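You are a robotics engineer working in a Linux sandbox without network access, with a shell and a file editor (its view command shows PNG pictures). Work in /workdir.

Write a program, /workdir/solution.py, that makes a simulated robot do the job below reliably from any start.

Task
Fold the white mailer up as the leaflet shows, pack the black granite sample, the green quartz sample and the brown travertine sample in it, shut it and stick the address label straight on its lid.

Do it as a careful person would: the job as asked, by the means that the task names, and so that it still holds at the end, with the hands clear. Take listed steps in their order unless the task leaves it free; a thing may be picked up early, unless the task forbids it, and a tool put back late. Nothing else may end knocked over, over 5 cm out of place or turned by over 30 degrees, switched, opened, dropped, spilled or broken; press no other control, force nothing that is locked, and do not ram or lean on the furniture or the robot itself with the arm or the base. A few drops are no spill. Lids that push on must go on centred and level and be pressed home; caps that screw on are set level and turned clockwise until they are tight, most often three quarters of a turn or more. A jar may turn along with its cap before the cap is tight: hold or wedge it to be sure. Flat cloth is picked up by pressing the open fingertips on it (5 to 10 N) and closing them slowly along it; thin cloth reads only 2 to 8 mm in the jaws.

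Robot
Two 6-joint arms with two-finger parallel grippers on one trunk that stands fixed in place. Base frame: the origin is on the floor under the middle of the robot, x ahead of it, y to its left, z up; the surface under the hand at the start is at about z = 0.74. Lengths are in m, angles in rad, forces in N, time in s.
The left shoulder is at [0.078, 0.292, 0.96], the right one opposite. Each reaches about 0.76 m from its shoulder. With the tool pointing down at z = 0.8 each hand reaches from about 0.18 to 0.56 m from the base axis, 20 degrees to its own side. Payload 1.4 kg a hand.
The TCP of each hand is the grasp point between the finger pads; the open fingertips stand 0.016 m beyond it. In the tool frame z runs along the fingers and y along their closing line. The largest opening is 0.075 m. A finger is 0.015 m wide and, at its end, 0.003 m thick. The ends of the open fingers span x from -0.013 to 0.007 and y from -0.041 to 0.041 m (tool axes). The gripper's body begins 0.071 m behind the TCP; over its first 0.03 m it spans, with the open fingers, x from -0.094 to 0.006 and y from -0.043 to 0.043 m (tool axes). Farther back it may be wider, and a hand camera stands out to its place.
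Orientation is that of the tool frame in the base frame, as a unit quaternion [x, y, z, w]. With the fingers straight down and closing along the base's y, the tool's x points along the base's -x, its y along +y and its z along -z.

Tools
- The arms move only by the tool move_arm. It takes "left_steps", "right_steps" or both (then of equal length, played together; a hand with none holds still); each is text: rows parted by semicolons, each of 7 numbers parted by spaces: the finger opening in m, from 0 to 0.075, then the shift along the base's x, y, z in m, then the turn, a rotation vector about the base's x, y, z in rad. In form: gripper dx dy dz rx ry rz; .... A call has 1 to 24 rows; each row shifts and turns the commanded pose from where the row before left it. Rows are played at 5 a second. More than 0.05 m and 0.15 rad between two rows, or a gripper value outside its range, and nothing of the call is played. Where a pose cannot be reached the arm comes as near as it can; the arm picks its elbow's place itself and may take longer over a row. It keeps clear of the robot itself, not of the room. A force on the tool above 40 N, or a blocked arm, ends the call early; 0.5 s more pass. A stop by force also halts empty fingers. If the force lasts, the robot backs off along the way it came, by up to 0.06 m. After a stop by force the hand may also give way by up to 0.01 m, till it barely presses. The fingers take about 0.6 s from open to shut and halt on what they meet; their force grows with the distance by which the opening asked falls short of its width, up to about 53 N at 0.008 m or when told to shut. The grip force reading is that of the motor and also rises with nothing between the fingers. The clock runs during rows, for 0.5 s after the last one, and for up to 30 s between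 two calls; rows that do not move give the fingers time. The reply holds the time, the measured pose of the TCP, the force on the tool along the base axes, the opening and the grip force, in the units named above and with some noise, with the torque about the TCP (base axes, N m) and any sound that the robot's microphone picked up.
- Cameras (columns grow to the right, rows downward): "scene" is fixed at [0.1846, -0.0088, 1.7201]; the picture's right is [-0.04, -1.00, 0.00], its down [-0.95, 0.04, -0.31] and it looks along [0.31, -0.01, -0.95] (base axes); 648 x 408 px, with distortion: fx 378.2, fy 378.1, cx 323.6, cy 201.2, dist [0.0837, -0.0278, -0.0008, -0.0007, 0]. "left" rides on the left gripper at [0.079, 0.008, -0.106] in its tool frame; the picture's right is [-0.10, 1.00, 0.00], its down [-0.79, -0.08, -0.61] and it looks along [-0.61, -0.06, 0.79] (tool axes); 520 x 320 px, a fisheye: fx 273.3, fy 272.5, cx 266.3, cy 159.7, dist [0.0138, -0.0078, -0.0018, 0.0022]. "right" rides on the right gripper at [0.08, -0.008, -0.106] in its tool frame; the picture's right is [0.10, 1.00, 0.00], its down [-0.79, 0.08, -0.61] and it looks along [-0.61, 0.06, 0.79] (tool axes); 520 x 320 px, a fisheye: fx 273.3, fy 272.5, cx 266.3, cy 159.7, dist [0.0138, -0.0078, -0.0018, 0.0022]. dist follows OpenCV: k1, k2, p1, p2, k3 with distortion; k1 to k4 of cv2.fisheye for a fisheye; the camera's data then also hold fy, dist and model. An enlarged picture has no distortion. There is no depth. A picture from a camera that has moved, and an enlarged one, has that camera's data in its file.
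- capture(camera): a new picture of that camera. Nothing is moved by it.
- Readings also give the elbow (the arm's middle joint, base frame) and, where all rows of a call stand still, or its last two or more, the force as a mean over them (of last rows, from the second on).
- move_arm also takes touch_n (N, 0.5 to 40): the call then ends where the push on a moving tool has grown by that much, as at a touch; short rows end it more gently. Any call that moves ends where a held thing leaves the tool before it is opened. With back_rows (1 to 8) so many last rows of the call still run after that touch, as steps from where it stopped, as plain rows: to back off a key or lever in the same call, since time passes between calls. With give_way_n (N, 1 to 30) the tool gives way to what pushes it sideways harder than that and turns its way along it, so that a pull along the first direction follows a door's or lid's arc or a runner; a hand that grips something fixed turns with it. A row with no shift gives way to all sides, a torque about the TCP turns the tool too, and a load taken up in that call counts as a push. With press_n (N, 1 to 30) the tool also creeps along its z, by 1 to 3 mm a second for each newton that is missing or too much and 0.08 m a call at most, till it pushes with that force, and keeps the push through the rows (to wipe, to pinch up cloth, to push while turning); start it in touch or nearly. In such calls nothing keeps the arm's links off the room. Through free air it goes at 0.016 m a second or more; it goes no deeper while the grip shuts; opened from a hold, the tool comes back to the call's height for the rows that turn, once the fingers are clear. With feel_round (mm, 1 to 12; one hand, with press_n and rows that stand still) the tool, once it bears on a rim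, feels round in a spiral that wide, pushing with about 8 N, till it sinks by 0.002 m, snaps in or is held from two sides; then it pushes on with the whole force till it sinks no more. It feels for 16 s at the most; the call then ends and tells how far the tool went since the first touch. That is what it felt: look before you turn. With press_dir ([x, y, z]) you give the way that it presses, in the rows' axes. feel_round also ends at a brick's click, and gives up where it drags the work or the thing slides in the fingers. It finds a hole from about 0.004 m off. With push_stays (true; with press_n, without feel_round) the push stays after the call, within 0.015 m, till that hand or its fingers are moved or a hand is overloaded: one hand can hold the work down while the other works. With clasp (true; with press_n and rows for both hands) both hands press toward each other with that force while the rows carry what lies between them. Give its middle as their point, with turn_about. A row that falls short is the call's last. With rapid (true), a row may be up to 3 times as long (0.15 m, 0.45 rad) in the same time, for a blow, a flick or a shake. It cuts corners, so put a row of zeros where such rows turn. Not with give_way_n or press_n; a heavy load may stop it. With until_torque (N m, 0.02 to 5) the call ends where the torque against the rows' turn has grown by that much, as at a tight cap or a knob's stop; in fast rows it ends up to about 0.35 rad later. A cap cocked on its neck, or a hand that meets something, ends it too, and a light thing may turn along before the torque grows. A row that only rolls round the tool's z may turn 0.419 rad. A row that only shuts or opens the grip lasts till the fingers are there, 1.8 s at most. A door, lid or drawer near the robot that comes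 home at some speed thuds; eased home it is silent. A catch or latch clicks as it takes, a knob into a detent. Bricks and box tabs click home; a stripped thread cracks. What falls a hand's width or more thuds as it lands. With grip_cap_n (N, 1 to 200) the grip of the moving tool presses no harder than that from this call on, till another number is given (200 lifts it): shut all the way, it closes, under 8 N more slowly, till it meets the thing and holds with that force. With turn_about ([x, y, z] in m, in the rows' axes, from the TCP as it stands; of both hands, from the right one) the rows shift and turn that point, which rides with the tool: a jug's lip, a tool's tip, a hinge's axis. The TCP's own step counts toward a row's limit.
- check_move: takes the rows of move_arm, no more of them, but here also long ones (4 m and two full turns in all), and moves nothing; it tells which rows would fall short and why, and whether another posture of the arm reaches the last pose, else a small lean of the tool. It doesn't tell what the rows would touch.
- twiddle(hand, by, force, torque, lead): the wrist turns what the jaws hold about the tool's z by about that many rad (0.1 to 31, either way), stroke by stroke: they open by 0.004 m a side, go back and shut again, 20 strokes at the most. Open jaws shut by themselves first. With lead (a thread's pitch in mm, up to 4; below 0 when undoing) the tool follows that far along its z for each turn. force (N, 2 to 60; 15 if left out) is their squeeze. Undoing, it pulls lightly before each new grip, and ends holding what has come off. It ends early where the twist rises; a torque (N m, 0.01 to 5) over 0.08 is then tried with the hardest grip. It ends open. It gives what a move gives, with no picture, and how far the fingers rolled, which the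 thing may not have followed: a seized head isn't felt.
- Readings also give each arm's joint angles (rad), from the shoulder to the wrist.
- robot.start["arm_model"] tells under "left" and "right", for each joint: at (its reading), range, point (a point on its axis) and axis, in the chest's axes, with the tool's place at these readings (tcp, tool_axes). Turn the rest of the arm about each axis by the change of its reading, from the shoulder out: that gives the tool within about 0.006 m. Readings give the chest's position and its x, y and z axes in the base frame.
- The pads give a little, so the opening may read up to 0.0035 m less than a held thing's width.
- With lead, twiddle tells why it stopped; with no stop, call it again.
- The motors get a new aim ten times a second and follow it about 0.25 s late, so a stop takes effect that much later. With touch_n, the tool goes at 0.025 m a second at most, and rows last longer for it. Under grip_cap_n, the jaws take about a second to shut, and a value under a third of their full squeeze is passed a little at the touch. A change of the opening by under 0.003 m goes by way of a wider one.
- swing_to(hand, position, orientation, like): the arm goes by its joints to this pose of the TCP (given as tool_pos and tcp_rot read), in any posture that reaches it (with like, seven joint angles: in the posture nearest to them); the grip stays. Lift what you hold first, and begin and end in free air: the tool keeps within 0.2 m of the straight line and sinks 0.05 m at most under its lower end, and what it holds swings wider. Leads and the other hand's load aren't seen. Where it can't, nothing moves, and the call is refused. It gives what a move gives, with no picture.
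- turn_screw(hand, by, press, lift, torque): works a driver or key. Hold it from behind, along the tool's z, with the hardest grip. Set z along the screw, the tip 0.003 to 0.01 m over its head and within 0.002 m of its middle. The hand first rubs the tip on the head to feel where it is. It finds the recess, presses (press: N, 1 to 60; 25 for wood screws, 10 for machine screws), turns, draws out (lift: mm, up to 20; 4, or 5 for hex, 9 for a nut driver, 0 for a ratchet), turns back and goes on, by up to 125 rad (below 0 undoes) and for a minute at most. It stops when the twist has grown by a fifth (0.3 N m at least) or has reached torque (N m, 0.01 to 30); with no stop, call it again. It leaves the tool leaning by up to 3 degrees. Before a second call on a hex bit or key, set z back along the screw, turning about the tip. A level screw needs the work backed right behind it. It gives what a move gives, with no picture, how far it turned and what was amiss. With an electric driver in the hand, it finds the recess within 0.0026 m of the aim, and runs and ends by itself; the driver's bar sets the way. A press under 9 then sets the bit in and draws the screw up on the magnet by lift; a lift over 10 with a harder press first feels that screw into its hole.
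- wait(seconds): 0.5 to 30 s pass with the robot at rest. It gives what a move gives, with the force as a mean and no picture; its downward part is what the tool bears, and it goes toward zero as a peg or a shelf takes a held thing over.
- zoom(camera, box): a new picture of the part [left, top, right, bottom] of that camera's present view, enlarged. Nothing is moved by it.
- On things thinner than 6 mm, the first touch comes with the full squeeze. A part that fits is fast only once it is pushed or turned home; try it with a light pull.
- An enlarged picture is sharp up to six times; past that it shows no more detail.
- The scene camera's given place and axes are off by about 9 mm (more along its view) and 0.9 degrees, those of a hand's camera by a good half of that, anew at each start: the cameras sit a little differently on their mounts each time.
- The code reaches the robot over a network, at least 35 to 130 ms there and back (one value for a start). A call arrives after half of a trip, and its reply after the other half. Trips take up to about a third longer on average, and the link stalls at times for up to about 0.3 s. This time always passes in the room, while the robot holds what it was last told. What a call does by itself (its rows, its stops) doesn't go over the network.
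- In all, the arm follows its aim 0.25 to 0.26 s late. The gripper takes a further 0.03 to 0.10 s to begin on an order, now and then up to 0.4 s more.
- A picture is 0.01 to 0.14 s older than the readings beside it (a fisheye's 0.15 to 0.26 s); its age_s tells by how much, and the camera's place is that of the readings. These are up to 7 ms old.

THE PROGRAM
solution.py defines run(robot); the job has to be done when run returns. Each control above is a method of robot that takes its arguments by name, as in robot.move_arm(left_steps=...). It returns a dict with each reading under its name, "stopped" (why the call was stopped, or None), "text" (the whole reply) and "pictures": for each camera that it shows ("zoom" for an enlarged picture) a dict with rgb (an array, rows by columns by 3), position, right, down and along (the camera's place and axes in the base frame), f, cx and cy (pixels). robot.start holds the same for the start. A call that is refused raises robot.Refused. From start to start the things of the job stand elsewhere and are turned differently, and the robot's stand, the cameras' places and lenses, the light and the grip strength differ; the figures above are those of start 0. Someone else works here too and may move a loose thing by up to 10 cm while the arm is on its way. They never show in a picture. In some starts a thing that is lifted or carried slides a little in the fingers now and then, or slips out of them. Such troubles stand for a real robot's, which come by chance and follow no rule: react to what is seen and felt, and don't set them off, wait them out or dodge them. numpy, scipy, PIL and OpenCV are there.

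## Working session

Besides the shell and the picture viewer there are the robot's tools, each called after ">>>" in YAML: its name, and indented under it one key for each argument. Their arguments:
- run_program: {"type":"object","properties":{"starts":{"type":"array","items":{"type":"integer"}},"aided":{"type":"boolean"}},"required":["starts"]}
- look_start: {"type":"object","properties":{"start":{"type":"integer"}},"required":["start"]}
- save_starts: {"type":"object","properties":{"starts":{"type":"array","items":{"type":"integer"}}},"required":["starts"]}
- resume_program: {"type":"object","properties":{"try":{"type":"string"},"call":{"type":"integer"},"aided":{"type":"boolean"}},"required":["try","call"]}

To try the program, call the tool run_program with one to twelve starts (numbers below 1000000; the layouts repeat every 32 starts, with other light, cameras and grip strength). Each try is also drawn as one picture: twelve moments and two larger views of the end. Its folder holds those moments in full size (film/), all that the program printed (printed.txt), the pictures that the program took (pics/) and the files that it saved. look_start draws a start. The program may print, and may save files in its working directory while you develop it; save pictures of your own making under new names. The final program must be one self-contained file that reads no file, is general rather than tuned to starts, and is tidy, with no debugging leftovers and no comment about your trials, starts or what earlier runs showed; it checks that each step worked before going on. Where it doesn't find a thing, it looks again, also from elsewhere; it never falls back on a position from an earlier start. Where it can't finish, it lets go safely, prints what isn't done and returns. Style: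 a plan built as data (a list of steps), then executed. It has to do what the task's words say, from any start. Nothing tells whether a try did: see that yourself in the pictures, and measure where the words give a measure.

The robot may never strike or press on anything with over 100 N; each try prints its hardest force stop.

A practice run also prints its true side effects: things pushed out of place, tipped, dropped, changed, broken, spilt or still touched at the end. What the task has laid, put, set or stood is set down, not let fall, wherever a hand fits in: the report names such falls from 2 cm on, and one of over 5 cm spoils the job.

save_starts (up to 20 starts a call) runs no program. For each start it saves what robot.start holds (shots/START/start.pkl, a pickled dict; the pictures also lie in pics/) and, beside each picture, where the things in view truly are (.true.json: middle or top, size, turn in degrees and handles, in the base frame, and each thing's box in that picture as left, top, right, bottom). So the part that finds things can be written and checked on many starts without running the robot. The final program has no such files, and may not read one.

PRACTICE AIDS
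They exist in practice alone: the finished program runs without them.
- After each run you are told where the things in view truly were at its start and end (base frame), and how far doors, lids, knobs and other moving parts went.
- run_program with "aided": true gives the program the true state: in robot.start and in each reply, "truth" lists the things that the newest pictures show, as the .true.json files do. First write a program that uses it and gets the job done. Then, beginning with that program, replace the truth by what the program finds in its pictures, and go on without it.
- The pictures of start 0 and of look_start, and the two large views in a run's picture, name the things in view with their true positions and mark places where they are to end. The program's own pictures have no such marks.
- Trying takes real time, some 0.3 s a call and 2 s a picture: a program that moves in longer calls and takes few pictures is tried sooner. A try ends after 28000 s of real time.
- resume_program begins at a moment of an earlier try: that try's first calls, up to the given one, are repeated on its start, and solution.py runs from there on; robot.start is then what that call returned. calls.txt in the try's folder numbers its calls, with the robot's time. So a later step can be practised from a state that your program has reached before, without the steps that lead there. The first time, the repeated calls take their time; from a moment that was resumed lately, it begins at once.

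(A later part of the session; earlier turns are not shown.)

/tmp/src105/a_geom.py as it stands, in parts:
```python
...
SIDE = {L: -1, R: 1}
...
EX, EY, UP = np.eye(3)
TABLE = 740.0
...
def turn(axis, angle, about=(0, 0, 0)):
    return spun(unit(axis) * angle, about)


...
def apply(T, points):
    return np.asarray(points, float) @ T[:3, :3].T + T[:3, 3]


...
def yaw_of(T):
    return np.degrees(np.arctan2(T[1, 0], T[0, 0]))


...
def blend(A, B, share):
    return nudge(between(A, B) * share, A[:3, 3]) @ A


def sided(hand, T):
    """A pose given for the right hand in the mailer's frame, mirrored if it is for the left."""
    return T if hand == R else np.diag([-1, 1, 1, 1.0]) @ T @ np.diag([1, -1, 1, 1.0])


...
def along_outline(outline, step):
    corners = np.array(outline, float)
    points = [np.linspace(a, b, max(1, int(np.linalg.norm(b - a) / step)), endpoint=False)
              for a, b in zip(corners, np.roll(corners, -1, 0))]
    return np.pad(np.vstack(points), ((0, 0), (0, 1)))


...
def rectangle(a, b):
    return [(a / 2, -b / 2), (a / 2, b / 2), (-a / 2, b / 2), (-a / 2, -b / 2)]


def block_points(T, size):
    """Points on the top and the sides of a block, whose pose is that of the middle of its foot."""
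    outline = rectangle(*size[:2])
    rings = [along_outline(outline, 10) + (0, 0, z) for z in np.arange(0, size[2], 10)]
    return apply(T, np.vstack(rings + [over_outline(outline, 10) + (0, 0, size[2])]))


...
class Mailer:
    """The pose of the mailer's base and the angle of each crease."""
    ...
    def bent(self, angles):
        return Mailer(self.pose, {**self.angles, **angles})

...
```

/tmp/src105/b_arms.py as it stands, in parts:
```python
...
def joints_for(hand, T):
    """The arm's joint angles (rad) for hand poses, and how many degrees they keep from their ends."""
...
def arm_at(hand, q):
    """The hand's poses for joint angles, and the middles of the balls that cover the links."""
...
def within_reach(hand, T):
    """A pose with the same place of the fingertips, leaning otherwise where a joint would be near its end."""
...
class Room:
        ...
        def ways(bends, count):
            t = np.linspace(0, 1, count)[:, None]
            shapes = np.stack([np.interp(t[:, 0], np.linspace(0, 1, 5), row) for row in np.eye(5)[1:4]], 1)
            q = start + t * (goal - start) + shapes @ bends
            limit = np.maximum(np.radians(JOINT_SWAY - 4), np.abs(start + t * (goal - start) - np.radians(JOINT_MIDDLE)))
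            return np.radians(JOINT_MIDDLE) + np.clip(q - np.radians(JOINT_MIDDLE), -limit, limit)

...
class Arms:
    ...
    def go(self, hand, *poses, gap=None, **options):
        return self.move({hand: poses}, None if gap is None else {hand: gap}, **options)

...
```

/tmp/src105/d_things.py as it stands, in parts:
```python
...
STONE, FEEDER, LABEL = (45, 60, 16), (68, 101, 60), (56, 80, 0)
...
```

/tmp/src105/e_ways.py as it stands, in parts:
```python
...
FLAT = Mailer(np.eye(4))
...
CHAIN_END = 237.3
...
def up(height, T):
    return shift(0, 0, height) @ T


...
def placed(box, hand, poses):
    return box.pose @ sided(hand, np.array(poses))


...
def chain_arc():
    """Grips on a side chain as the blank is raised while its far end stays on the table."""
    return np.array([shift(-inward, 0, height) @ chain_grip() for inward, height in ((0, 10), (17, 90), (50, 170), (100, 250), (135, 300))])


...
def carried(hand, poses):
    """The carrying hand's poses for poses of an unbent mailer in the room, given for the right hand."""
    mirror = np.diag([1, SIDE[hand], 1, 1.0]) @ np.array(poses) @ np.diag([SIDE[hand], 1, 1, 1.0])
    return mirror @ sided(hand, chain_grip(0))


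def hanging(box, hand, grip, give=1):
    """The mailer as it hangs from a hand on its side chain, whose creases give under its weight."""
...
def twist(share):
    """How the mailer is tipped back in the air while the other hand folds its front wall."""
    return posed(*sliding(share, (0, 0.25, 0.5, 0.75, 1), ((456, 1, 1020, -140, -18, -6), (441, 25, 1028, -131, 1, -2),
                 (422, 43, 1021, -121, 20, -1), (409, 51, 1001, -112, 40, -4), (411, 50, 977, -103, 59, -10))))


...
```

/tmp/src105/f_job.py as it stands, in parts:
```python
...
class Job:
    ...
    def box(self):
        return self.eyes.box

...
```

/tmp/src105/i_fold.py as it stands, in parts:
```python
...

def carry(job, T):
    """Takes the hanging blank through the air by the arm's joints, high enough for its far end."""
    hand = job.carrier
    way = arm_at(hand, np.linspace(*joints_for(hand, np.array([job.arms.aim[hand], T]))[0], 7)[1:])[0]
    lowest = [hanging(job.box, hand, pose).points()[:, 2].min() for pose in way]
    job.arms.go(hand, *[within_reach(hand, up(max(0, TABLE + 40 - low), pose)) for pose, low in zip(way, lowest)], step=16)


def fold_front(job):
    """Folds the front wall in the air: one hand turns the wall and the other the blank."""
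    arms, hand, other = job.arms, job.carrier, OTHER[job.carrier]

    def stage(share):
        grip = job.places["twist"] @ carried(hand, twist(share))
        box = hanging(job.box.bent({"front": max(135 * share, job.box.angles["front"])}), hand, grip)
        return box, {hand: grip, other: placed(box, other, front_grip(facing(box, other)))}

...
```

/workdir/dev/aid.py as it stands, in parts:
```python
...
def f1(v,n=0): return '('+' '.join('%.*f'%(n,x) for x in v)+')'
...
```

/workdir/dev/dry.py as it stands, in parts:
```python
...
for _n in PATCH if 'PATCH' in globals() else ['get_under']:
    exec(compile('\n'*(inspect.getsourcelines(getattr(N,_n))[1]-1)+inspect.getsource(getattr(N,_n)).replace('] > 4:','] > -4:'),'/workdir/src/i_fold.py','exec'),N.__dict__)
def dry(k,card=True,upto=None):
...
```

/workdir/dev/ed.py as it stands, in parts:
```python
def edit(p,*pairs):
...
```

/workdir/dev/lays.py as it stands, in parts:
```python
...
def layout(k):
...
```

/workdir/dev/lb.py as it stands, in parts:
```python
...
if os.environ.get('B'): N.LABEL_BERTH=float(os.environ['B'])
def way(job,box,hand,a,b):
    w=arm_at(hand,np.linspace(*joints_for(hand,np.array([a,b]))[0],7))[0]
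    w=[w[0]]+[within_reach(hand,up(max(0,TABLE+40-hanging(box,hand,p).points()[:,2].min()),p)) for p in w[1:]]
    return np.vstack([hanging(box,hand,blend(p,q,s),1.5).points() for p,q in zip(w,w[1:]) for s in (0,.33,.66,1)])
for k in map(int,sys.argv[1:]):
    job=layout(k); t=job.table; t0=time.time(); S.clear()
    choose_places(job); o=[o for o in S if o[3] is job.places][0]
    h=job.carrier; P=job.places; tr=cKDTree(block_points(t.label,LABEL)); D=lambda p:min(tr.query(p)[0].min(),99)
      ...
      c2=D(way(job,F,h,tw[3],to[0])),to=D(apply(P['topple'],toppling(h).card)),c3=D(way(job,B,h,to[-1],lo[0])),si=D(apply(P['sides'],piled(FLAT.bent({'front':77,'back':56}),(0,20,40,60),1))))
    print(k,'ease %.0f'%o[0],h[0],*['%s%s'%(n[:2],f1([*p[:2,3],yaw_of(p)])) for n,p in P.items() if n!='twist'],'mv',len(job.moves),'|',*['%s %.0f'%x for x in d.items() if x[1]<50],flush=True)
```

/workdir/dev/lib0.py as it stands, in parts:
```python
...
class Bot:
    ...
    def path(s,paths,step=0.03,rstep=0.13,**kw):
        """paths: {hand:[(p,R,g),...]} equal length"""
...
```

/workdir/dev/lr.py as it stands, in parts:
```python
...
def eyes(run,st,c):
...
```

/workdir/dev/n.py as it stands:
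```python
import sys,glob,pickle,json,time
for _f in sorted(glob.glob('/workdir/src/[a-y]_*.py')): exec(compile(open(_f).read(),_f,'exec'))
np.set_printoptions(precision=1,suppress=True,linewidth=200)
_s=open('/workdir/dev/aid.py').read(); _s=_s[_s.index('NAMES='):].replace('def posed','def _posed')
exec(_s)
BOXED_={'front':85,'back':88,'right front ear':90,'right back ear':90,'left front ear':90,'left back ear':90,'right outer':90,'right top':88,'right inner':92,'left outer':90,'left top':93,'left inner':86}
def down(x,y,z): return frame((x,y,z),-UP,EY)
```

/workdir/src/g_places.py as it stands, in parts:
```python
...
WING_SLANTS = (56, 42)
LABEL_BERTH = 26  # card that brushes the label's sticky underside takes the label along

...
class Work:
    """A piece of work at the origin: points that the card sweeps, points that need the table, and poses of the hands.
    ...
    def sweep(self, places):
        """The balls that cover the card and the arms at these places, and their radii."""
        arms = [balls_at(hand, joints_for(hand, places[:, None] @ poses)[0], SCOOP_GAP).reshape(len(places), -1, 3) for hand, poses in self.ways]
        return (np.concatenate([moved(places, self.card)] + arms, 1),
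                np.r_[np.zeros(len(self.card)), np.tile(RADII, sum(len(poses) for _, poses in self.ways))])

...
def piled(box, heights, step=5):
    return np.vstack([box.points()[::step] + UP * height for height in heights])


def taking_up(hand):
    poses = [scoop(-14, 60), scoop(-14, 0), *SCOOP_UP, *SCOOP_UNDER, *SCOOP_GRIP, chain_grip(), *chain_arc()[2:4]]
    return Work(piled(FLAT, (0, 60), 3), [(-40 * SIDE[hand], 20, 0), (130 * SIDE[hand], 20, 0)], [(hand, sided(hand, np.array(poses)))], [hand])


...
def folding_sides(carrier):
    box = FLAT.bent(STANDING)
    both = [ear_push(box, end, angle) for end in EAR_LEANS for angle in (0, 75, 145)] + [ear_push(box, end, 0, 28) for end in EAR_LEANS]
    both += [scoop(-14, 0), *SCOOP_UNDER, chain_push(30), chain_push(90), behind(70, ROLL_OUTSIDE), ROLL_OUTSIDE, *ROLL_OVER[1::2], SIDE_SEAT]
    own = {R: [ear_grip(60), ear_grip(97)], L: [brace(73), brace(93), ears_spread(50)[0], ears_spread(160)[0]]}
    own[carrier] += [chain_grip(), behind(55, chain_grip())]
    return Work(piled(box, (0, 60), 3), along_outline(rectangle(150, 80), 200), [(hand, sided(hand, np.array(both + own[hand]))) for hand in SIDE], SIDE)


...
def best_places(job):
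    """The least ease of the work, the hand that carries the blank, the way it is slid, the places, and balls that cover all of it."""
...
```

```bash
cd /workdir/dev; cat > /tmp/q.py <<'E'
from ed import edit
edit('src/g_places.py',
('LABEL_BERTH = 26','LABEL_BERTH = 16'),
('''    return Work(piled(box, (0, 60), 3), along_outline(rectangle(150, 80), 200), [(hand, sided(hand, np.array(both + own[hand]))) for hand in SIDE], SIDE)''',
'''    card = np.vstack([piled(box, (0, 60), 3), piled(box.bent({"back": 48}), [0], 2)])
    return Work(card, along_outline(rectangle(150, 80), 200), [(hand, sided(hand, np.array(both + own[hand]))) for hand in SIDE], SIDE)'''))
edit('src/i_fold.py',
(('def carry(job, T):','def fold_front(job):'),'''def carrying_way(job, start, goal):
    """Poses along the arm's joints, raised so that the far end of the hanging blank clears the table, the feeder and the label."""
    def rise(pose):
        points = hanging(job.box, hand, pose, 1.3).points()
        return max(0, np.max(TABLE + np.interp(feeder.query(points[:, :2])[0], (25, 60), (FEEDER[2] + 25, 35)) - points[:, 2]))

    hand, feeder = job.carrier, cKDTree(np.vstack([block_points(job.table.feeder, FEEDER), block_points(job.table.label, LABEL)])[:, :2])
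    way = arm_at(hand, np.linspace(*joints_for(hand, np.array([start, goal]))[0], 7))[0]
    return [within_reach(hand, up(height, pose)) for height, pose in zip(ndimage.maximum_filter1d([rise(pose) for pose in way], 3), way)]


def carry(job, T):
    job.arms.go(job.carrier, *carrying_way(job, job.arms.aim[job.carrier], T), step=16)


'''))
s=open('lb.py').read()
a=s.index('def way(');b=s.index('for k in')
s=s[:a]+'''SP=[]
def way(job,box,hand,a,b):
    keep=job.eyes.box; job.eyes.box=box
    w=[a]+carrying_way(job,a,b)+[b]; job.eyes.box=keep
    SP.append('%.0f/%.0f/%.0f'%(joints_for(hand,np.array(w[1:-1]))[1].min(),max(p[2,3] for p in w),(w[-2]-b)[2,3]))
    return np.vstack([hanging(box,hand,blend(p,q,s),1.5).points() for p,q in zip(w,w[1:]) for s in (0,.33,.66,1)])
'''+s[b:].replace("if x[1]<50],","if x[1]<40],'|',*SP[-3:],")
open('lb.py','w').write(s)
E
python3 - < /tmp/q.py; grep -n "def carry" -B3 -A6 ../src/i_fold.py | head -40;  time (seq 0 27 | xargs -P2 -n14 python3 lb.py | sort -n)
```

```text
121-    lift_blank(job)
122-
123-
124:def carrying_way(job, start, goal):
125-    """Poses along the arm's joints, raised so that the far end of the hanging blank clears the table, the feeder and the label."""
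126-    def rise(pose):
127-        points = hanging(job.box, hand, pose, 1.3).points()
128-        return max(0, np.max(TABLE + np.interp(feeder.query(points[:, :2])[0], (25, 60), (FEEDER[2] + 25, 35)) - points[:, 2]))
129-
130-    hand, feeder = job.carrier, cKDTree(np.vstack([block_points(job.table.feeder, FEEDER), block_points(job.table.label, LABEL)])[:, :2])
--
132-    return [within_reach(hand, up(height, pose)) for height, pose in zip(ndimage.maximum_filter1d([rise(pose) for pose in way], 3), way)]
133-
134-
135:def carry(job, T):
136-    job.arms.go(job.carrier, *carrying_way(job, job.arms.aim[job.carrier], T), step=16)
137-
138-
139-def fold_front(job):
140-    """Folds the front wall in the air: one hand turns the wall and the other the blank."""
141-    arms, hand, other = job.arms, job.carrier, OTHER[job.carrier]
0 ease 8 r st(411 -19 -103) to(340 -30 -16) si(435 60 -90) mv 2 | start 39 | 13/1095/0 13/1112/0 8/1129/62
1 ease 10 l st(440 -80 -91) to(310 15 16) si(405 -45 -90) mv 1 | | 13/1114/0 13/1112/0 15/1128/60
2 ease 4 r st(330 150 -84) to(310 30 0) si(375 165 -95) mv 3 | to 39 | 13/1105/0 12/1112/0 11/1159/92
3 ease 11 r st(410 -30 -96) to(340 -30 -16) si(390 -45 -95) mv 1 | | 13/1098/0 13/1112/0 14/1130/63
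4 ease 3 r st(350 150 -72) to(310 15 -4) si(360 195 -90) mv 2 | | 2/1112/0 12/1112/0 10/1154/88
5 ease 10 l st(370 -30 -96) to(310 15 16) si(375 45 -90) mv 3 | c1 29 | 14/1139/15 13/1112/0 8/1129/59
6 ease -2 l st(340 30 -96) to(310 -15 0) si(375 135 -85) mv 3 | start 24 c1 4 tw 31 c2 26 to 20 | 6/1179/62 5/1154/9 5/1129/63
7 ease 10 r st(370 0 -90) to(325 0 -8) si(375 90 -90) mv 4 | | 13/1100/0 13/1112/0 14/1142/76
8 ease 10 l st(350 -60 -96) to(385 30 12) si(405 45 -90) mv 2 | c1 28 | 13/1142/0 14/1112/0 5/1129/62
9 ease 10 l st(410 30 -90) to(340 -30 0) si(390 -150 -90) mv 0 | tw 31 c2 34 | 14/1113/12 13/1112/0 12/1149/82
10 ease 9 r st(330 150 -84) to(310 30 0) si(375 120 -95) mv 4 | | 12/1114/0 12/1112/0 11/1154/88
11 ease 6 r st(340 120 -84) to(310 30 0) si(375 75 -95) mv 2 | | 13/1102/0 12/1112/0 13/1149/82
12 ease 11 l st(410 -90 -84) to(340 30 16) si(390 -60 -95) mv 0 | | 13/1105/0 13/1112/0 14/1129/62
13 ease 6 r st(330 30 -84) to(325 60 4) si(375 165 -95) mv 3 | start 30 to 35 | 13/1101/0 18/1112/0 16/1154/87
14 ease 10 r st(465 -46 -112) to(415 -60 -16) si(390 -15 -90) mv 1 | start 21 | 13/1099/0 12/1112/-0 13/1133/66
15 ease 10 r st(410 -90 -96) to(325 0 -8) si(375 135 -90) mv 2 | | 7/1111/0 13/1112/0 13/1146/80
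16 ease 0 l st(340 0 -96) to(310 -15 4) si(375 135 -85) mv 4 | start 33 c1 23 tw 16 c2 24 to 27 | 5/1168/53 11/1147/3 5/1127/61
17 ease 10 r st(370 -30 -90) to(340 -30 -16) si(375 -75 -90) mv 1 | | 13/1107/0 13/1112/0 5/1126/59
18 ease 10 l st(370 0 -96) to(325 -30 0) si(390 75 -85) mv 3 | | 12/1118/3 13/1112/0 6/1131/64
19 ease 10 l st(370 -90 -102) to(310 -30 0) si(405 90 -85) mv 0 | | 13/1103/0 12/1112/0 5/1129/62
20 ease 10 l st(386 -10 -100) to(340 -30 0) si(390 105 -85) mv 1 | c1 35 | 9/1117/0 13/1112/0 5/1130/63
21 ease 7 l st(340 30 -96) to(325 -15 4) si(375 120 -85) mv 2 | start 39 c1 25 tw 16 c2 29 to 38 | 6/1164/51 13/1132/0 5/1129/62
22 ease 7 l st(340 -30 -96) to(310 -30 0) si(375 120 -85) mv 1 | start 32 c1 23 c2 33 to 37 | 14/1150/18 12/1117/0 5/1129/62
23 ease 10 r st(360 0 -84) to(340 -30 -16) si(390 135 -90) mv 1 | | 12/1119/5 12/1115/3 12/1142/75
24 ease 10 r st(435 68 -106) to(340 -30 -16) si(405 -75 -95) mv 2 | start 21 c2 21 | 13/1104/0 8/1135/22 6/1125/59
25 ease 10 r st(340 30 -84) to(325 0 -8) si(375 75 -90) mv 0 | | 13/1100/0 13/1112/0 14/1141/74
26 ease 11 r st(432 56 -97) to(340 -30 -16) si(405 90 -90) mv 2 | c2 33 | 13/1104/0 8/1132/19 14/1136/69
27 ease 10 r st(443 -24 -106) to(385 -60 -20) si(390 135 -90) mv 2 | start 24 | 13/1098/0 14/1117/5 16/1143/76
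real	2m34.207s
user	5m0.104s
sys	0m0.738s
```

```bash
cd /workdir/dev; cat > /tmp/w.py <<'E'
import sys; sys.path.insert(0,'/workdir/dev')
from lays import *
import n as N
k=int(sys.argv[1])
job=layout(k); t=job.table
print(k,'label',f1([*t.label[:2,3],yaw_of(t.label)]))
_b=Work.best
def best(s,job,places,costs=0):
    r=_b(s,job,places,costs); b,rad=s.sweep(r[0][None]); d=cKDTree(block_points(t.label,LABEL)).query(b[0])[0]-rad
    print('  ',s.ways[0][0],f1([*r[0][:2,3],yaw_of(r[0])]),'%.1f'%r[1],'card %.0f arms %.0f'%(d[rad==0].min(),d[rad>0].min())); return r
Work.best=best
o=best_places(job); print(o[0],o[1])
if k==6:
    h=o[1];P=o[3];tr=cKDTree(block_points(t.label,LABEL))
    a=placed(Mailer(P['start']),h,chain_arc())[-1]; b=P['twist']@carried(h,twist(0))
    job.carrier=h; job.eyes.box=FLAT
    for p in [a]+carrying_way(job,a,b)+[b]:
        pts=hanging(FLAT,h,p,1.5).points(); d=tr.query(pts)[0]; print(f1(p[:3,3]),'%.0f'%d.min(),f1(pts[d.argmin()]),'low %.0f'%pts[:,2].min())
E
(python3 /tmp/w.py 6; python3 /tmp/w.py 7; python3 /tmp/w.py 27) > /tmp/a.txt & (python3 /tmp/w.py 11;python3 /tmp/w.py 18; python3 /tmp/w.py 23) > /tmp/b.txt; wait; cat /tmp/a.txt /tmp/b.txt
```

```text
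6 label (436 -209 -68)
   left (0 -40 0) 10.4 card 84 arms 157
   left (310 -15 0) 4.2 card 20 arms 347
   left (375 135 -85) -6.2 card 73 arms 8
   right (20 0 0) 10.6 card 166 arms 184
   right (310 15 -8) 10.1 card 31 arms 28
   left (360 195 -90) -1.9 card 137 arms 19
-2.3880246993063783 left
(346 85 1067) 37 (369 -169 785) low 745
(346 85 1177) 63 (374 -206 861) low 858
(336 79 1179) 46 (396 -188 846) low 842
(331 73 1167) 27 (429 -171 824) low 824
(330 69 1163) 26 (388 -193 825) low 825
(329 68 1166) 45 (465 -181 845) low 842
(324 74 1157) 71 (491 -195 869) low 858
(312 88 1131) 101 (514 -204 895) low 875
(312 88 1069) 43 (501 -219 839) low 813
7 label (540 -224 -108)
   left (20 0 0) 10.6 card 70 arms 193
   left (310 -30 0) 10.4 card 85 arms 363
   left (375 90 -85) 5.6 card 80 arms 21
   right (20 0 0) 10.6 card 105 arms 233
   right (325 0 -8) 10.5 card 43 arms 112
   left (375 90 -90) 6.8 card 95 arms 26
9.810181742727153 right
27 label (617 -262 -79)
   left (20 0 0) 10.6 card 85 arms 237
   left (340 30 16) 10.5 card 127 arms 516
   left (390 30 -85) 6.8 card 121 arms 46
   right (20 0 0) 10.6 card 86 arms 279
   right (385 -60 -20) 10.4 card 40 arms 178
   left (390 135 -90) 7.4 card 194 arms 89
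10.388076757730843 right
11 label (496 -267 -105)
   left (20 0 0) 10.6 card 90 arms 183
   left (340 30 16) 10.5 card 39 arms 469
   left (390 90 -85) 6.8 card 88 arms 24
   right (20 0 0) 10.6 card 136 arms 220
   right (310 30 0) 10.4 card 103 arms 61
   left (390 150 -90) 6.0 card 145 arms 25
9.846977596014627 left
18 label (521 -267 -89)
   left (20 0 0) 10.6 card 82 arms 190
   left (325 -30 0) 10.4 card 81 arms 403
   left (390 75 -85) 6.2 card 85 arms 35
   right (20 0 0) 10.6 card 124 arms 227
   right (340 -30 -16) 10.5 card 38 arms 116
   left (390 75 -95) 6.2 card 98 arms 27
10.33642273708094 left
23 label (602 -274 -94)
   left (20 0 0) 10.6 card 85 arms 230
   left (340 30 16) 10.5 card 121 arms 514
   left (390 15 -85) 7.1 card 109 arms 35
   right (20 40 0) 10.4 card 121 arms 282
   right (340 -30 -16) 10.5 card 82 arms 191
   left (390 135 -90) 7.4 card 189 arms 83
10.442700122722362 right
```

```bash
cd /workdir/dev; cat > /tmp/q.py <<'E'
from ed import edit
edit('src/g_places.py',
('''    card = np.vstack([piled(box, (0, 60), 3), piled(box.bent({"back": 48}), [0], 2)])
''','''    card = np.vstack([piled(box, (0, 60), 3), by_label(box.bent({"back": 48}), carrier)])
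'''),
('''    return Work(piled(FLAT, (0, 60), 3), [(-40 * SIDE[hand], 20, 0), (130 * SIDE[hand], 20, 0)], [(hand, sided(hand, np.array(poses)))], [hand])''',
'''    card = np.vstack([piled(FLAT, (0, 60), 3), by_label(FLAT, hand)])
    return Work(card, [(-40 * SIDE[hand], 20, 0), (130 * SIDE[hand], 20, 0)], [(hand, sided(hand, np.array(poses)))], [hand])'''),
('''def taking_up(hand):''','''def by_label(box, hand):
    """The points that a blank sweeps at the label's height, while a hand raises one side and the far end stays on the table."""
    far_end = (-SIDE[hand] * CHAIN_END, 0, 0)
    points = np.vstack([apply(turn(EY, -SIDE[hand] * angle, far_end), box.points()) for angle in range(0, 46, 5)])
    return points[np.abs(points[:, 2] - FEEDER[2]) < 7][::2]


def taking_up(hand):'''))
E
python3 - < /tmp/q.py; python3 -c "
from n import *
print(by_label(FLAT,R).shape,by_label(FLAT.bent({'front':77,'back':48}),L).shape,piled(FLAT,(0,60),3).shape)";  time (seq 0 27 | xargs -P2 -n14 python3 lb.py | sort -n)
```

```text
(583, 3) (406, 3) (1038, 3)
0 ease 8 r st(411 -19 -103) to(340 -30 -16) si(435 60 -90) mv 2 | start 39 | 13/1095/0 13/1112/0 8/1129/62
1 ease 10 l st(440 -80 -91) to(310 15 16) si(405 -45 -90) mv 1 | | 13/1114/0 13/1112/0 15/1128/60
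2 ease 4 r st(330 150 -84) to(310 30 0) si(375 165 -95) mv 3 | to 39 | 13/1105/0 12/1112/0 11/1159/92
3 ease 11 r st(410 -30 -96) to(340 -30 -16) si(390 -45 -95) mv 1 | | 13/1098/0 13/1112/0 14/1130/63
4 ease 3 r st(350 150 -72) to(310 15 -4) si(360 195 -90) mv 2 | | 2/1112/0 12/1112/0 10/1154/88
5 ease 10 r st(390 -30 -96) to(310 -15 -16) si(390 135 -90) mv 3 | | 13/1100/0 13/1112/0 14/1135/68
6 ease -2 l st(330 60 -96) to(310 -15 0) si(375 135 -85) mv 3 | start 39 c1 24 tw 31 c2 26 to 20 | 7/1177/73 5/1154/9 5/1129/63
7 ease 10 r st(370 0 -90) to(325 0 -8) si(375 90 -90) mv 4 | | 13/1100/0 13/1112/0 14/1142/76
8 ease 10 l st(350 -30 -96) to(385 30 12) si(405 45 -90) mv 2 | | 13/1121/0 14/1112/0 5/1129/62
9 ease 10 l st(410 30 -90) to(340 -30 0) si(390 -150 -90) mv 0 | tw 31 c2 34 | 14/1113/12 13/1112/0 12/1149/82
10 ease 9 r st(330 150 -84) to(310 30 0) si(375 120 -95) mv 4 | | 12/1114/0 12/1112/0 11/1154/88
11 ease 6 r st(340 120 -84) to(310 30 0) si(375 75 -95) mv 2 | | 13/1102/0 12/1112/0 13/1149/82
12 ease 11 l st(410 -90 -84) to(340 30 16) si(390 -60 -95) mv 0 | | 13/1105/0 13/1112/0 14/1129/62
13 ease 6 r st(330 30 -84) to(325 60 4) si(375 165 -95) mv 3 | start 30 to 35 | 13/1101/0 18/1112/0 16/1154/87
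14 ease 10 r st(465 -46 -112) to(415 -60 -16) si(390 -15 -90) mv 1 | start 21 | 13/1099/0 12/1112/-0 13/1133/66
15 ease 10 r st(410 -90 -96) to(325 0 -8) si(375 135 -90) mv 2 | | 7/1111/0 13/1112/0 13/1146/80
16 ease 0 l st(330 30 -96) to(310 -15 4) si(375 135 -85) mv 4 | c1 28 tw 16 c2 24 to 27 | 6/1179/61 11/1147/3 5/1127/61
17 ease 10 r st(370 -30 -90) to(340 -30 -16) si(375 -75 -90) mv 1 | | 13/1107/0 13/1112/0 5/1126/59
18 ease 10 l st(370 0 -96) to(325 -30 0) si(390 75 -85) mv 3 | | 12/1118/3 13/1112/0 6/1131/64
19 ease 10 l st(370 -90 -102) to(310 -30 0) si(405 90 -85) mv 0 | | 13/1103/0 12/1112/0 5/1129/62
20 ease 10 l st(386 -10 -100) to(340 -30 0) si(390 105 -85) mv 1 | c1 35 | 9/1117/0 13/1112/0 5/1130/63
21 ease 7 l st(360 60 -90) to(325 -15 4) si(375 120 -85) mv 2 | start 38 c1 22 tw 16 c2 29 to 38 | 6/1152/50 13/1132/0 5/1129/62
22 ease 7 l st(340 0 -96) to(310 -30 0) si(375 120 -85) mv 3 | c1 26 c2 33 to 37 | 6/1156/25 12/1117/0 5/1129/62
23 ease 10 r st(360 0 -84) to(340 -30 -16) si(390 135 -90) mv 1 | | 12/1119/5 12/1115/3 12/1142/75
24 ease 10 r st(435 68 -106) to(340 -30 -16) si(405 -75 -95) mv 2 | start 21 c2 21 | 13/1104/0 8/1135/22 6/1125/59
25 ease 10 r st(340 30 -84) to(325 0 -8) si(375 75 -90) mv 0 | | 13/1100/0 13/1112/0 14/1141/74
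26 ease 11 r st(432 56 -97) to(340 -30 -16) si(405 90 -90) mv 2 | c2 33 | 13/1104/0 8/1132/19 14/1136/69
27 ease 10 r st(443 -24 -106) to(385 -60 -20) si(390 135 -90) mv 2 | start 24 | 13/1098/0 14/1117/5 16/1143/76
real	1m59.149s
user	3m53.696s
sys	0m0.486s
```

```bash
cd /workdir; sed -n '1,/^def parking/p' src/h_stones.py; sed -n '/^def pack_stone/,$p' src/h_stones.py; cut -c1-150 runs/105_start162/log.txt | sed -n 278,330p
```

```text
# ---------------------------------------------------------------- moving the samples

PACKING = [(hand, 30, 3) for hand in SIDE]
OVER_BOX, IN_BOX = shift(0, -8, 115), shift(0, 2, CARD / 2)
ANY_WAY = [(hand, *lean) for hand in SIDE for lean in ((30, 3), (15, 2), (0, 0), (-15, 0), (40, 5), (46, 10), (50, 14))]


def raised(points):
    return points[points[:, 2] > TABLE + 2 * CARD]


def over(poses):
    return up(50, behind(25, poses))


def aloft(job, hand, name, T):
    """Where to hold a sample over a pose, drawn in from the table's edge as far as there is room."""
    inward = unit(np.r_[(job.table.low + job.table.high) / 2 - T[:2, 3], 0])
    poses = np.array([within_reach(hand, shift(way * inward) @ over(T)) for way in (0, 30, 60)])
    free = Room(job.things(without=[name]), job.arms.balls(OTHER[hand]), 25).clearance(balls_at(hand, joints_for(hand, poses)[0], 0)).min(1)
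    return poses[np.argmax(np.minimum(job.table.room(poses[:, :3, 3]), 90) + 4 * np.minimum(free, 20) + 9 * np.minimum(job.arms.spare(hand, poses), 4))]


def grip_ease(job, box, hand, name, poses, gap):
    """How well a hand can come down to these poses at a sample, beside a mailer; a pose counts the less for having failed."""
    failures = sum(np.linalg.norm((poses - T)[:, :3] * (100, 100, 100, 1), axis=(1, 2)) < 25 for one, T in job.spoilt if one == hand)
    poses, room = np.array([poses, over(poses)]), Room(raised(np.vstack([box.points(), job.table.points([name])])), floor=0)
    balls = balls_at(hand, joints_for(hand, poses)[0], gap)
    free = np.minimum(room.clearance(balls) + 4, before_chest(balls, RADII) - RADII - 8 * (RADII < 20)).min(-1)
    ease = np.minimum(job.arms.spare(hand, poses), free).min(0)
    return np.where(failures, np.minimum(ease, 4 - 3 * failures), ease)


def stone_hold(job, name, ways, box=None):
    """The best of some ways (hand, lean, shortfall) to grip a sample: its ease, the hand, the turn from the sample, the grip and the width."""
    options = []
    for hand in sorted({way[0] for way in ways}):
        grips = [(yaw + skew, stone_grip(lean, short), STONE[yaw // 90 % 2], (abs(lean - 30) + abs(skew) / 2) / 10) for yaw in (0, 90, 180, 270)
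                 for one, lean, short in ways if one == hand for skew in ((0, -9, 9, -18, 18) if lean > 45 else (0,))]
        poses = np.array([job.table.stones[name] @ turn(UP, yaw) @ grip for yaw, grip, _, _ in grips])
        options += [(min(ease, 9) + ease / 50 - (width - STONE[0]) / 5 - cost, ease, hand, yaw, grip, width)
                    for ease, (yaw, grip, width, cost) in zip(grip_ease(job, box or job.box, hand, name, poses, 72), grips)]
    return max(options, key=lambda option: option[0])[1:]


def find_stone(job, name):
    """Makes sure where a sample lies, if need be by looking all over the table."""
    if name not in job.table.stones or not job.table.see_stone(name, "scene"):
        job.rest(L, R)
        job.look()
        find_stones(job)


def pick_stone(job, name, ways):
    """Lifts a sample; returns the hand, the turn from the sample, the grip and the width."""
    arms, table = job.arms, job.table
    for _ in range(4):
        ease, hand, yaw, grip, width = stone_hold(job, name, ways)
        require(ease > -5, "the %s cannot be gripped" % name)
        before = table.stones[name]
        job.spoilt.append((hand, before @ turn(UP, yaw) @ grip))
        job.rest(OTHER[hand])
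        job.travel(hand, over(before @ turn(UP, yaw) @ grip), min(WIDE, width + 25))
        if not table.see_stone(name, hand):
            job.rest(hand)
            find_stone(job, name)
        elif apart(table.stones[name], before) < 45:
            break
    else:
        raise Trouble("the %s does not stay in place" % name)
    T = table.stones[name] @ turn(UP, yaw) @ grip
    for aside in (0, 5, -5):
        arms.go(hand, up(28, T @ shift(0, aside, 0)))
        arms.settle({hand: up(24, T @ shift(0, aside, 0))})
        arms.land(hand, T[2, 3])
        if (arms.pose(hand) - T)[2, 3] < STONE[2] - 5:
            break
    else:
        raise Trouble("a finger comes down on the %s" % name)
    arms.lift(hand, 2)
    arms.grip(hand, width - 5, width + 4, "the " + name)
    arms.carrying, job.put_down = hand, lambda: (job.travel(hand, over(T), without=[name]), set_stone(job, hand, T, width))
    arms.go(hand, up(25, arms.aim[hand]), aloft(job, hand, name, arms.aim[hand]))
    job.spoilt.pop()
    return hand, yaw, grip, width


def set_stone(job, hand, T, width):
    """Lowers the sample from above a pose till it bears on something, and lets go."""
    arms = job.arms
    above = arms.aim[hand]
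    if arms.go(hand, up(18, T), touch_n=12):
        arms.go(hand, above)
        raise Trouble("the sample has met something on its way down")
    arms.settle({hand: up(16, T)})
    require(arms.land(hand, T[2, 3]) or arms.touch(hand, 18, 6), "the sample does not come to rest")
    arms.carrying = None
    arms.jaws(hand, min(WIDE, width + 11))
    arms.go(hand, up(24, arms.aim[hand]), above)


def daring(way):
    return max(way[2] / 5, (way[1] - 30) / 2.5)


def parking(job, name, needed=(NOTHING, np.zeros(1)), ways=ANY_WAY):
def pack_stone(job, name):
    """Lays a sample in the middle of the mailer, on those that are in it already."""
    job.release()
    find_stone(job, name)
    if stone_hold(job, name, reaching(job, ANY_WAY, job.box.pose))[0] < 0:
        make_way(job, name)
    job.places["sides"], packing = job.box.pose, reaching(job, PACKING, job.box.pose)
    ease = stone_hold(job, name, packing)[0]
    if ease < 3:
        score, *move = parking(job, name, ways=reaching(job, ANY_WAY, job.box.pose))
        if score > np.clip(8 * ease, -90, 0):
            park_stone(job, name, *move)
    hand, _, grip, width = pick_stone(job, name, packing)
    job.approach(hand, OVER_BOX @ grip, 0, without=[name], bulk=22)
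    set_stone(job, hand, job.on(hand, up(STONE[2] * len(job.packed), IN_BOX) @ grip), width)
    job.packed.append(name)
    del job.table.stones[name]
[328 563s] == 70 pack_stone black granite sample cpu41 wall1731
[329 565s]     L (398 -90 750) d (3 -8 0 -2 -1 0) F (-1 -1 17) g33.6
[330 566s]     L (368 -79 844) d (-2 3 -13 -0 1 1) F (0 -3 -2) g33.6
[331 566s] stone black scene True (264 340) 
[332 569s]     R (281 -440 922) d (1 -0 2 -0 -0 -1) F (-2 1 -1) g33.6
[333 576s]     L (260 354 813) d (-1 -1 1 0 0 0) F (0 1 -0) g69.6
[334 576s] stone black left True (261 340) 
[335 577s]     L (260 342 771) d (-0 -1 3 0 0 0) F (-0 -0 1) g69.6
[336 578s]     L (260 342 763) d (-0 -1 -1 -0 -0 0) F (-0 -1 1) g69.6
[337 580s]     L (259 341 744) d (0 0 0 0 0 0) F (1 -0 1) g69.6
[338 580s]     L (259 341 744) d (0 0 0 -0 0 -0) F (-0 1 0) g69.6
[339 581s]     L (261 341 745) d (1 0 -1 0 -0 -0) F (1 1 -2) g69.6
[340 583s]     L (261 342 745) d (1 1 -0 0 -0 -0) F (0 0 0) g44.6
[341 584s]     L (278 333 817) d (1 1 0 1 -0 -0) F (0 -0 -3) g44.6
[342 590s]     heard: thud
[342 590s]     L (310 -41 879) d (0 0 0 -0 0 0) F (4 -3 -1) g0.0
[342 590s] TROUBLE stopped in row 20 (left hand): the held thing left the tool; the commanded pose is now the measured one pack_stone:1885 approach:14
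[342 590s]     L (310 -41 879) d (0 0 0 -0 0 0) F (4 -3 -1) g0.0
[342 590s]     R (281 -441 922) d (1 -1 2 -0 -0 -1) F (0 0 -1) g33.6
[344 594s]     L (278 441 920) d (-2 1 0 -1 -0 0) F (0 -1 -1) g0.0
[345 594s] look  0.71  (385 -158 -95) front=87 back=86 flap=2 LO=89 LT=88 LI=92 LBE=90 LFE=90 RO=90 RT=88 RI=92 RBE=90 RFE=90
[345 594s] == 70 pack_stone black granite sample cpu45 wall1782
[346 594s] stone black scene False (261 340) 
[347 594s] look  0.75  (385 -158 -95) front=87 back=86 flap=2 LO=89 LT=88 LI=92 LBE=90 LFE=90 RO=90 RT=88 RI=92 RBE=90 RFE=90
[348 594s] stone black scene False (261 340) 
[349 594s] stone green scene True (486 332) 
[350 594s] stone brown scene True (357 355) 
[352 602s]     L (278 34 811) d (1 -2 -0 -0 -0 0) F (1 0 2) g74.6
[353 602s] stone black left True (265 25) 
[354 604s]     L (268 24 769) d (1 -3 1 -0 -1 -0) F (0 1 2) g74.6
[355 604s]     L (266 28 763) d (-1 1 -1 -0 -0 -0) F (-0 -1 2) g74.6
[356 606s]     L (266 28 741) d (0 0 0 0 0 -0) F (1 -1 0) g74.6
[357 607s]     L (266 28 742) d (0 -0 -2 0 -0 0) F (0 -0 -1) g74.6
[358 609s]     L (267 28 742) d (2 0 -2 0 -0 -0) F (1 -1 2) g59.6
[359 611s]     L (276 39 814) d (0 0 0 0 0 0) F (2 -1 -0) g0.0
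[359 611s] TROUBLE stopped in row 3 (left hand): the held thing left the tool; the commanded pose is now the measured one pack_stone:1884 pick_stone:1
[359 611s]     L (276 39 814) d (0 0 0 0 0 0) F (2 -1 -0) g0.0
[359 611s]     R (281 -441 922) d (0 -0 0 0 -0 -0) F (-0 1 -0) g33.6
[361 615s]     L (281 438 919) d (1 -2 -1 -0 -0 -0) F (4 1 1) g0.0
[362 615s] look  0.74  (385 -158 -95) front=87 back=86 flap=2 LO=89 LT=88 LI=92 LBE=90 LFE=90 RO=90 RT=88 RI=92 RBE=90 RFE=90
[362 615s] == 70 pack_stone black granite sample cpu48 wall1816
[363 615s] stone black scene True (270 30) 
[364 625s]     R (269 31 817) d (-1 0 2 -0 -0 0) F (-2 -2 0) g69.6
[365 625s] stone black right True (270 31) 
[366 627s]     R (271 33 771) d (1 1 3 -0 -0 0) F (0 -0 1) g69.6
[367 627s]     R (269 31 763) d (-0 -0 -1 -0 0 0) F (1 0 2) g69.6
[368 629s]     R (267 31 738) d (0 0 0 -0 -0 0) F (-0 -1 0) g69.6
[369 630s]     R (268 31 738) d (0 0 -1 -0 -0 -0) F (1 -0 -2) g69.6
[370 632s]     R (270 31 739) d (2 -0 -0 -0 -0 -0) F (-1 -1 -1) g44.4
[371 633s]     R (269 29 811) d (2 -2 -4 -0 -0 -0) F (2 4 -2) g44.4
[372 636s]     R (299 34 817) d (0 2 2 0 -0 -0) F (-2 -0 -1) g44.4
[373 639s]     R (300 33 761) d (1 1 3 0 -0 -0) F (-1 0 -0) g44.4
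[374 640s]     R (299 32 754) d (-0 0 -2 -0 0 0) F (-2 -3 -1) g44.4
```

```bash
cd /workdir; grep -h -B1 "TROUBLE.*left the tool" runs/{09[0-9],10[0-9]}_start*/log.txt | grep -v "^--" | paste - - | awk '{$1="";$2="";print}' | sed 's/d (.*TROUBLE//; s/stopped in //; s/the held thing left the tool; the commanded pose is now the measured one//' | cut -c1-120; grep -B14 -A12 "TROUBLE a pose is out" runs/105_start173/log.txt | cut -c1-200; sed -n '/^def take_label/,$p' src/j_lid.py
```

```text
  T (348 -2 742) (-69 0 0) [80 111s] TROUBLE row 8 (left hand):  clear_stones:116 park_stone:107 travel:42 travel:265 go
  T (353 -57 742) (-74 0 0) [65 98s] TROUBLE row 1 (left hand):  clear_stones:116 park_stone:107 travel:42 travel:265 go
  T (391 48 742) (-90 0 0) front=86? back=86? LO=90 LT=83 LI=96? LBE=90? LFE=90 RO=90 RT=90 RI=90 RBE=90 RFE=90? [442 73
  T (426 -40 742) (-85 0 0) front=86? back=86 LO=90 LT=89 LI=91 LBE=89 LFE=90 RO=90? RT=87? RI=93? RBE=89? RFE=89? [344 
  T (355 35 742) (-111 0 0) [231 326s] TROUBLE row 3 (left hand):  clear_stones:169 park_stone:124 pick_stone:77 go:254 
  T (387 -77 742) (-90 0 0) front=87? back=87 LO=90 LT=83 LI=97 LBE=90 LFE=90 RO=90? RT=87? RI=92? RBE=90? RFE=90? [411 
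  T (401 50 742) (-90 0 0) front=85 back=86 LO=90 LT=92 LI=88 LBE=89 LFE=89 RO=90? RT=89? RI=90? RBE=89? RFE=89? [386 64
  T (386 -10 742) (-100 0 0) [97 155s] TROUBLE row 8 (left hand):  clear_stones:169 park_stone:126 travel:44 travel:271 
  L (378 58 894)  row 15 (left hand):  pack_stone:1885 approach:1403 travel:1385 travel:492 go:475 move:2662 move:450
  L (310 -41 879)  row 20 (left hand):  pack_stone:1885 approach:1403 travel:1385 travel:492 go:475 move:2662 move:450
  L (276 39 814)  row 3 (left hand):  pack_stone:1884 pick_stone:1755 go:475 move:2662 move:450
  L (382 320 816)  row 4 (left hand):  pack_stone:1884 pick_stone:1755 go:475 move:2662 move:450
  L (628 239 813)  row 1 (left hand):  pack_stone:1885 approach:1403 travel:1385 travel:492 go:475 move:2662 move:450
  L (357 219 882)  row 10 (left hand):  pack_stone:1885 approach:1403 travel:1385 travel:492 go:475 move:2662 move:450
  L (319 226 899)  row 12 (left hand):  pack_stone:1885 approach:1403 travel:1385 travel:492 go:475 move:2662 move:450
[627 1052s]     L (408 43 871) d (-0 0 1 -0 0 -0) F (-1 4 0) g0.4
[628 1054s]     L (409 42 855) d (1 -1 2 0 -0 -0) F (-0 1 0) g0.4
[629 1055s]     L (409 43 842) d (1 0 -1 -0 -0 -0) F (-2 4 1) g0.4
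[630 1056s]     L (408 42 835) d (-1 -1 2 0 0 -0) F (-1 4 0) g0.4
[631 1057s]     L (409 43 824) d (0 0 -1 -0 0 0) F (0 -1 1) g0.4
[632 1062s]     R (452 50 850) d (-3 0 4 -0 -0 -0) F (1 1 1) g16.0
[633 1063s]     R (453 50 830) d (-2 0 2 -0 -0 -0) F (-1 0 2) g16.0
[634 1064s]     R (456 49 827) d (1 -1 -0 -0 0 0) F (-6 -4 0) g16.0
[635 1065s]     R (456 49 824) d (0 0 0 -0 0 0) F (-0 -1 1) g16.0
[636 1068s]     R (455 49 819) d (-1 -0 -5 -0 0 0) F (1 2 10) g16.0
[637 1069s]     L (409 44 823) d (-0 0 -1 0 0 -0) F (1 -2 -1) g10.3
[638 1072s]     L (382 23 825) d (1 1 2 -0 -0 -0) F (-0 2 1) g10.3
[639 1073s]     SHORT left hand out of reach, approached as far as the arm can: row 2 (row 2: the arm would meet the other arm; short by 0.021 m and 0.0 rad)
[639 1073s]     L (377 18 854) d (0 0 0 0 -0 -0) F (-2 2 1) g10.3
[639 1073s] TROUBLE a pose is out of reach lay_label:2504 go:475 move:2662 move:450
[639 1073s]     L (377 18 854) d (0 0 0 0 -0 -0) F (-2 2 1) g10.3
[639 1073s]     R (455 49 816) d (-0 0 -3 0 -0 -0) F (1 1 11) g16.0
left hand out of reach, approached as far as the arm can: row 2 (row 2: the arm would meet the other arm; short by 0.021 m and 0.0 rad)
[641 1075s]     L (376 18 854) d (-0 -0 0 -0 0 -0) F (-0 2 0) g36.5
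[642 1075s]     SHORT left hand out of reach, approached as far as the arm can: row 1 (row 1: the arm would meet the other arm; short by 0.011 m and 0.0 rad)
[642 1075s]     L (376 18 854) d (0 0 0 0 -0 0) F (-0 2 0) g36.5
[643 1077s]     R (451 48 815) d (-4 -1 -1 0 1 -0) F (-0 -1 11) g35.7
[644 1079s]     R (458 18 874) d (-1 -1 -10 -0 0 0) F (-0 -0 -1) g35.7
[646 1087s]     L (274 440 922) d (-6 -0 2 0 0 -0) F (-2 -2 -1) g36.5
[647 1092s]     R (278 -439 920) d (-2 1 -0 -0 0 0) F (3 -2 1) g35.7
[650 1092s] look  0.53  (436 65 -82) front=83 back=82 lid=104 flap=88 LO=90 LT=88 LI=91 LBE=90 LFE=90 LW=90 RO=89 RT=88 RI=92 RBE=90 RFE=90 RW=89
[650 1092s] == 110 take_label cpu81 wall2627
def take_label(job):
    """Peels the label off its feeder by the end that stands out."""
    arms, table = job.arms, job.table
    if job.pinch:
        return
    job.rest(L, R)
    job.look()
    require(table.see_label(), "the label is not in sight")
    _, hand, *way = best_pinch(job, job.box)
    T = table.label @ label_pinch(0, 15, *way)
    job.travel(hand, behind(45, T), 30)
    require(not table.label_gone(), "the label has been moved")
    arms.settle({hand: behind(45, T)})
    arms.follow({hand: [T]}, slack=8)
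    arms.jaws(hand, 10)
    arms.jaws(hand, 0, grip_cap_n=200)
    job.pinch = (hand, *way)
    peeling = ((-27, 7), (-26, 15), (-24, 25), (-20, 45), (-20, 80))
    arms.go(hand, *[table.label @ label_pinch(height, 15, *way, along) for along, height in peeling], step=6)


def lay_label(job):
    """Lays the label straight on the lid, where the other hand holds it while the fingers let go."""
    arms, (hand, flip, slant), other = job.arms, job.pinch, OTHER[job.pinch[0]]
    if job.laid:
        return
    job.rest(other)
    job.approach(hand, sided(hand, ON_LID @ label_pinch(55, 22, flip, slant, -31)), 0, without=["label"], bulk=25, least=0.25)
    askew = job.table.label_turn(arms.pose(hand) @ inverse(label_pinch(0, 0, flip, slant)))
    if askew is None and not job.table.label_gone():
        job.pinch = None
        raise Trouble("the label has stayed on its feeder")
    lid = job.box.pose @ ON_LID
    arms.follow({hand: [lid @ label_pinch(height, 22, flip, slant - (askew or 0), -30) for height in (55, 38, 28, 18, 9)]}, slack=6)
    job.travel(other, up(30, lid @ sided(other, dab(0, 17))), 16)
    bear_down(job, other, lid @ sided(other, dab(0, 17)), 10)
    arms.jaws(hand, 10)
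    job.laid = True
    arms.go(hand, shift(-35 * unit(arms.aim[hand][:3, 2] * (1, 1, 0))) @ arms.aim[hand], step=3)
    arms.go(hand, up(45, behind(12, arms.aim[hand])))
    arms.lift(other, 40)


def smooth_label(job):
    """Dabs the label down all over, and makes sure that it lies straight on a lid that is shut."""
    hand = OTHER[job.pinch[0]]
    job.rest(OTHER[hand])
    job.approach(hand, shift(SIDE[hand] * ON_LID[0, 3], 0, 124) @ dab(0, 8), 30, least=0.25)
    for u, v in ((0, 8), (0, -8), (0, -22), (17, -20), (17, 20), (-17, 20), (-17, -20)):
        bear_down(job, hand, job.box.pose @ ON_LID @ sided(hand, dab(u, v)), 8)
        job.arms.lift(hand, 14)
    job.arms.lift(hand, 50)
    job.rest(L, R)
    job.look(least=0.25)
    require(job.box.angles["back"] + job.box.angles["lid"] > 174, "the lid has not stayed shut")
    askew = job.table.label_turn(job.box.pose @ ON_LID)
    job.laid = askew is not None
    require(askew is not None and abs(askew) < 6, "the label does not lie straight on the lid")
```

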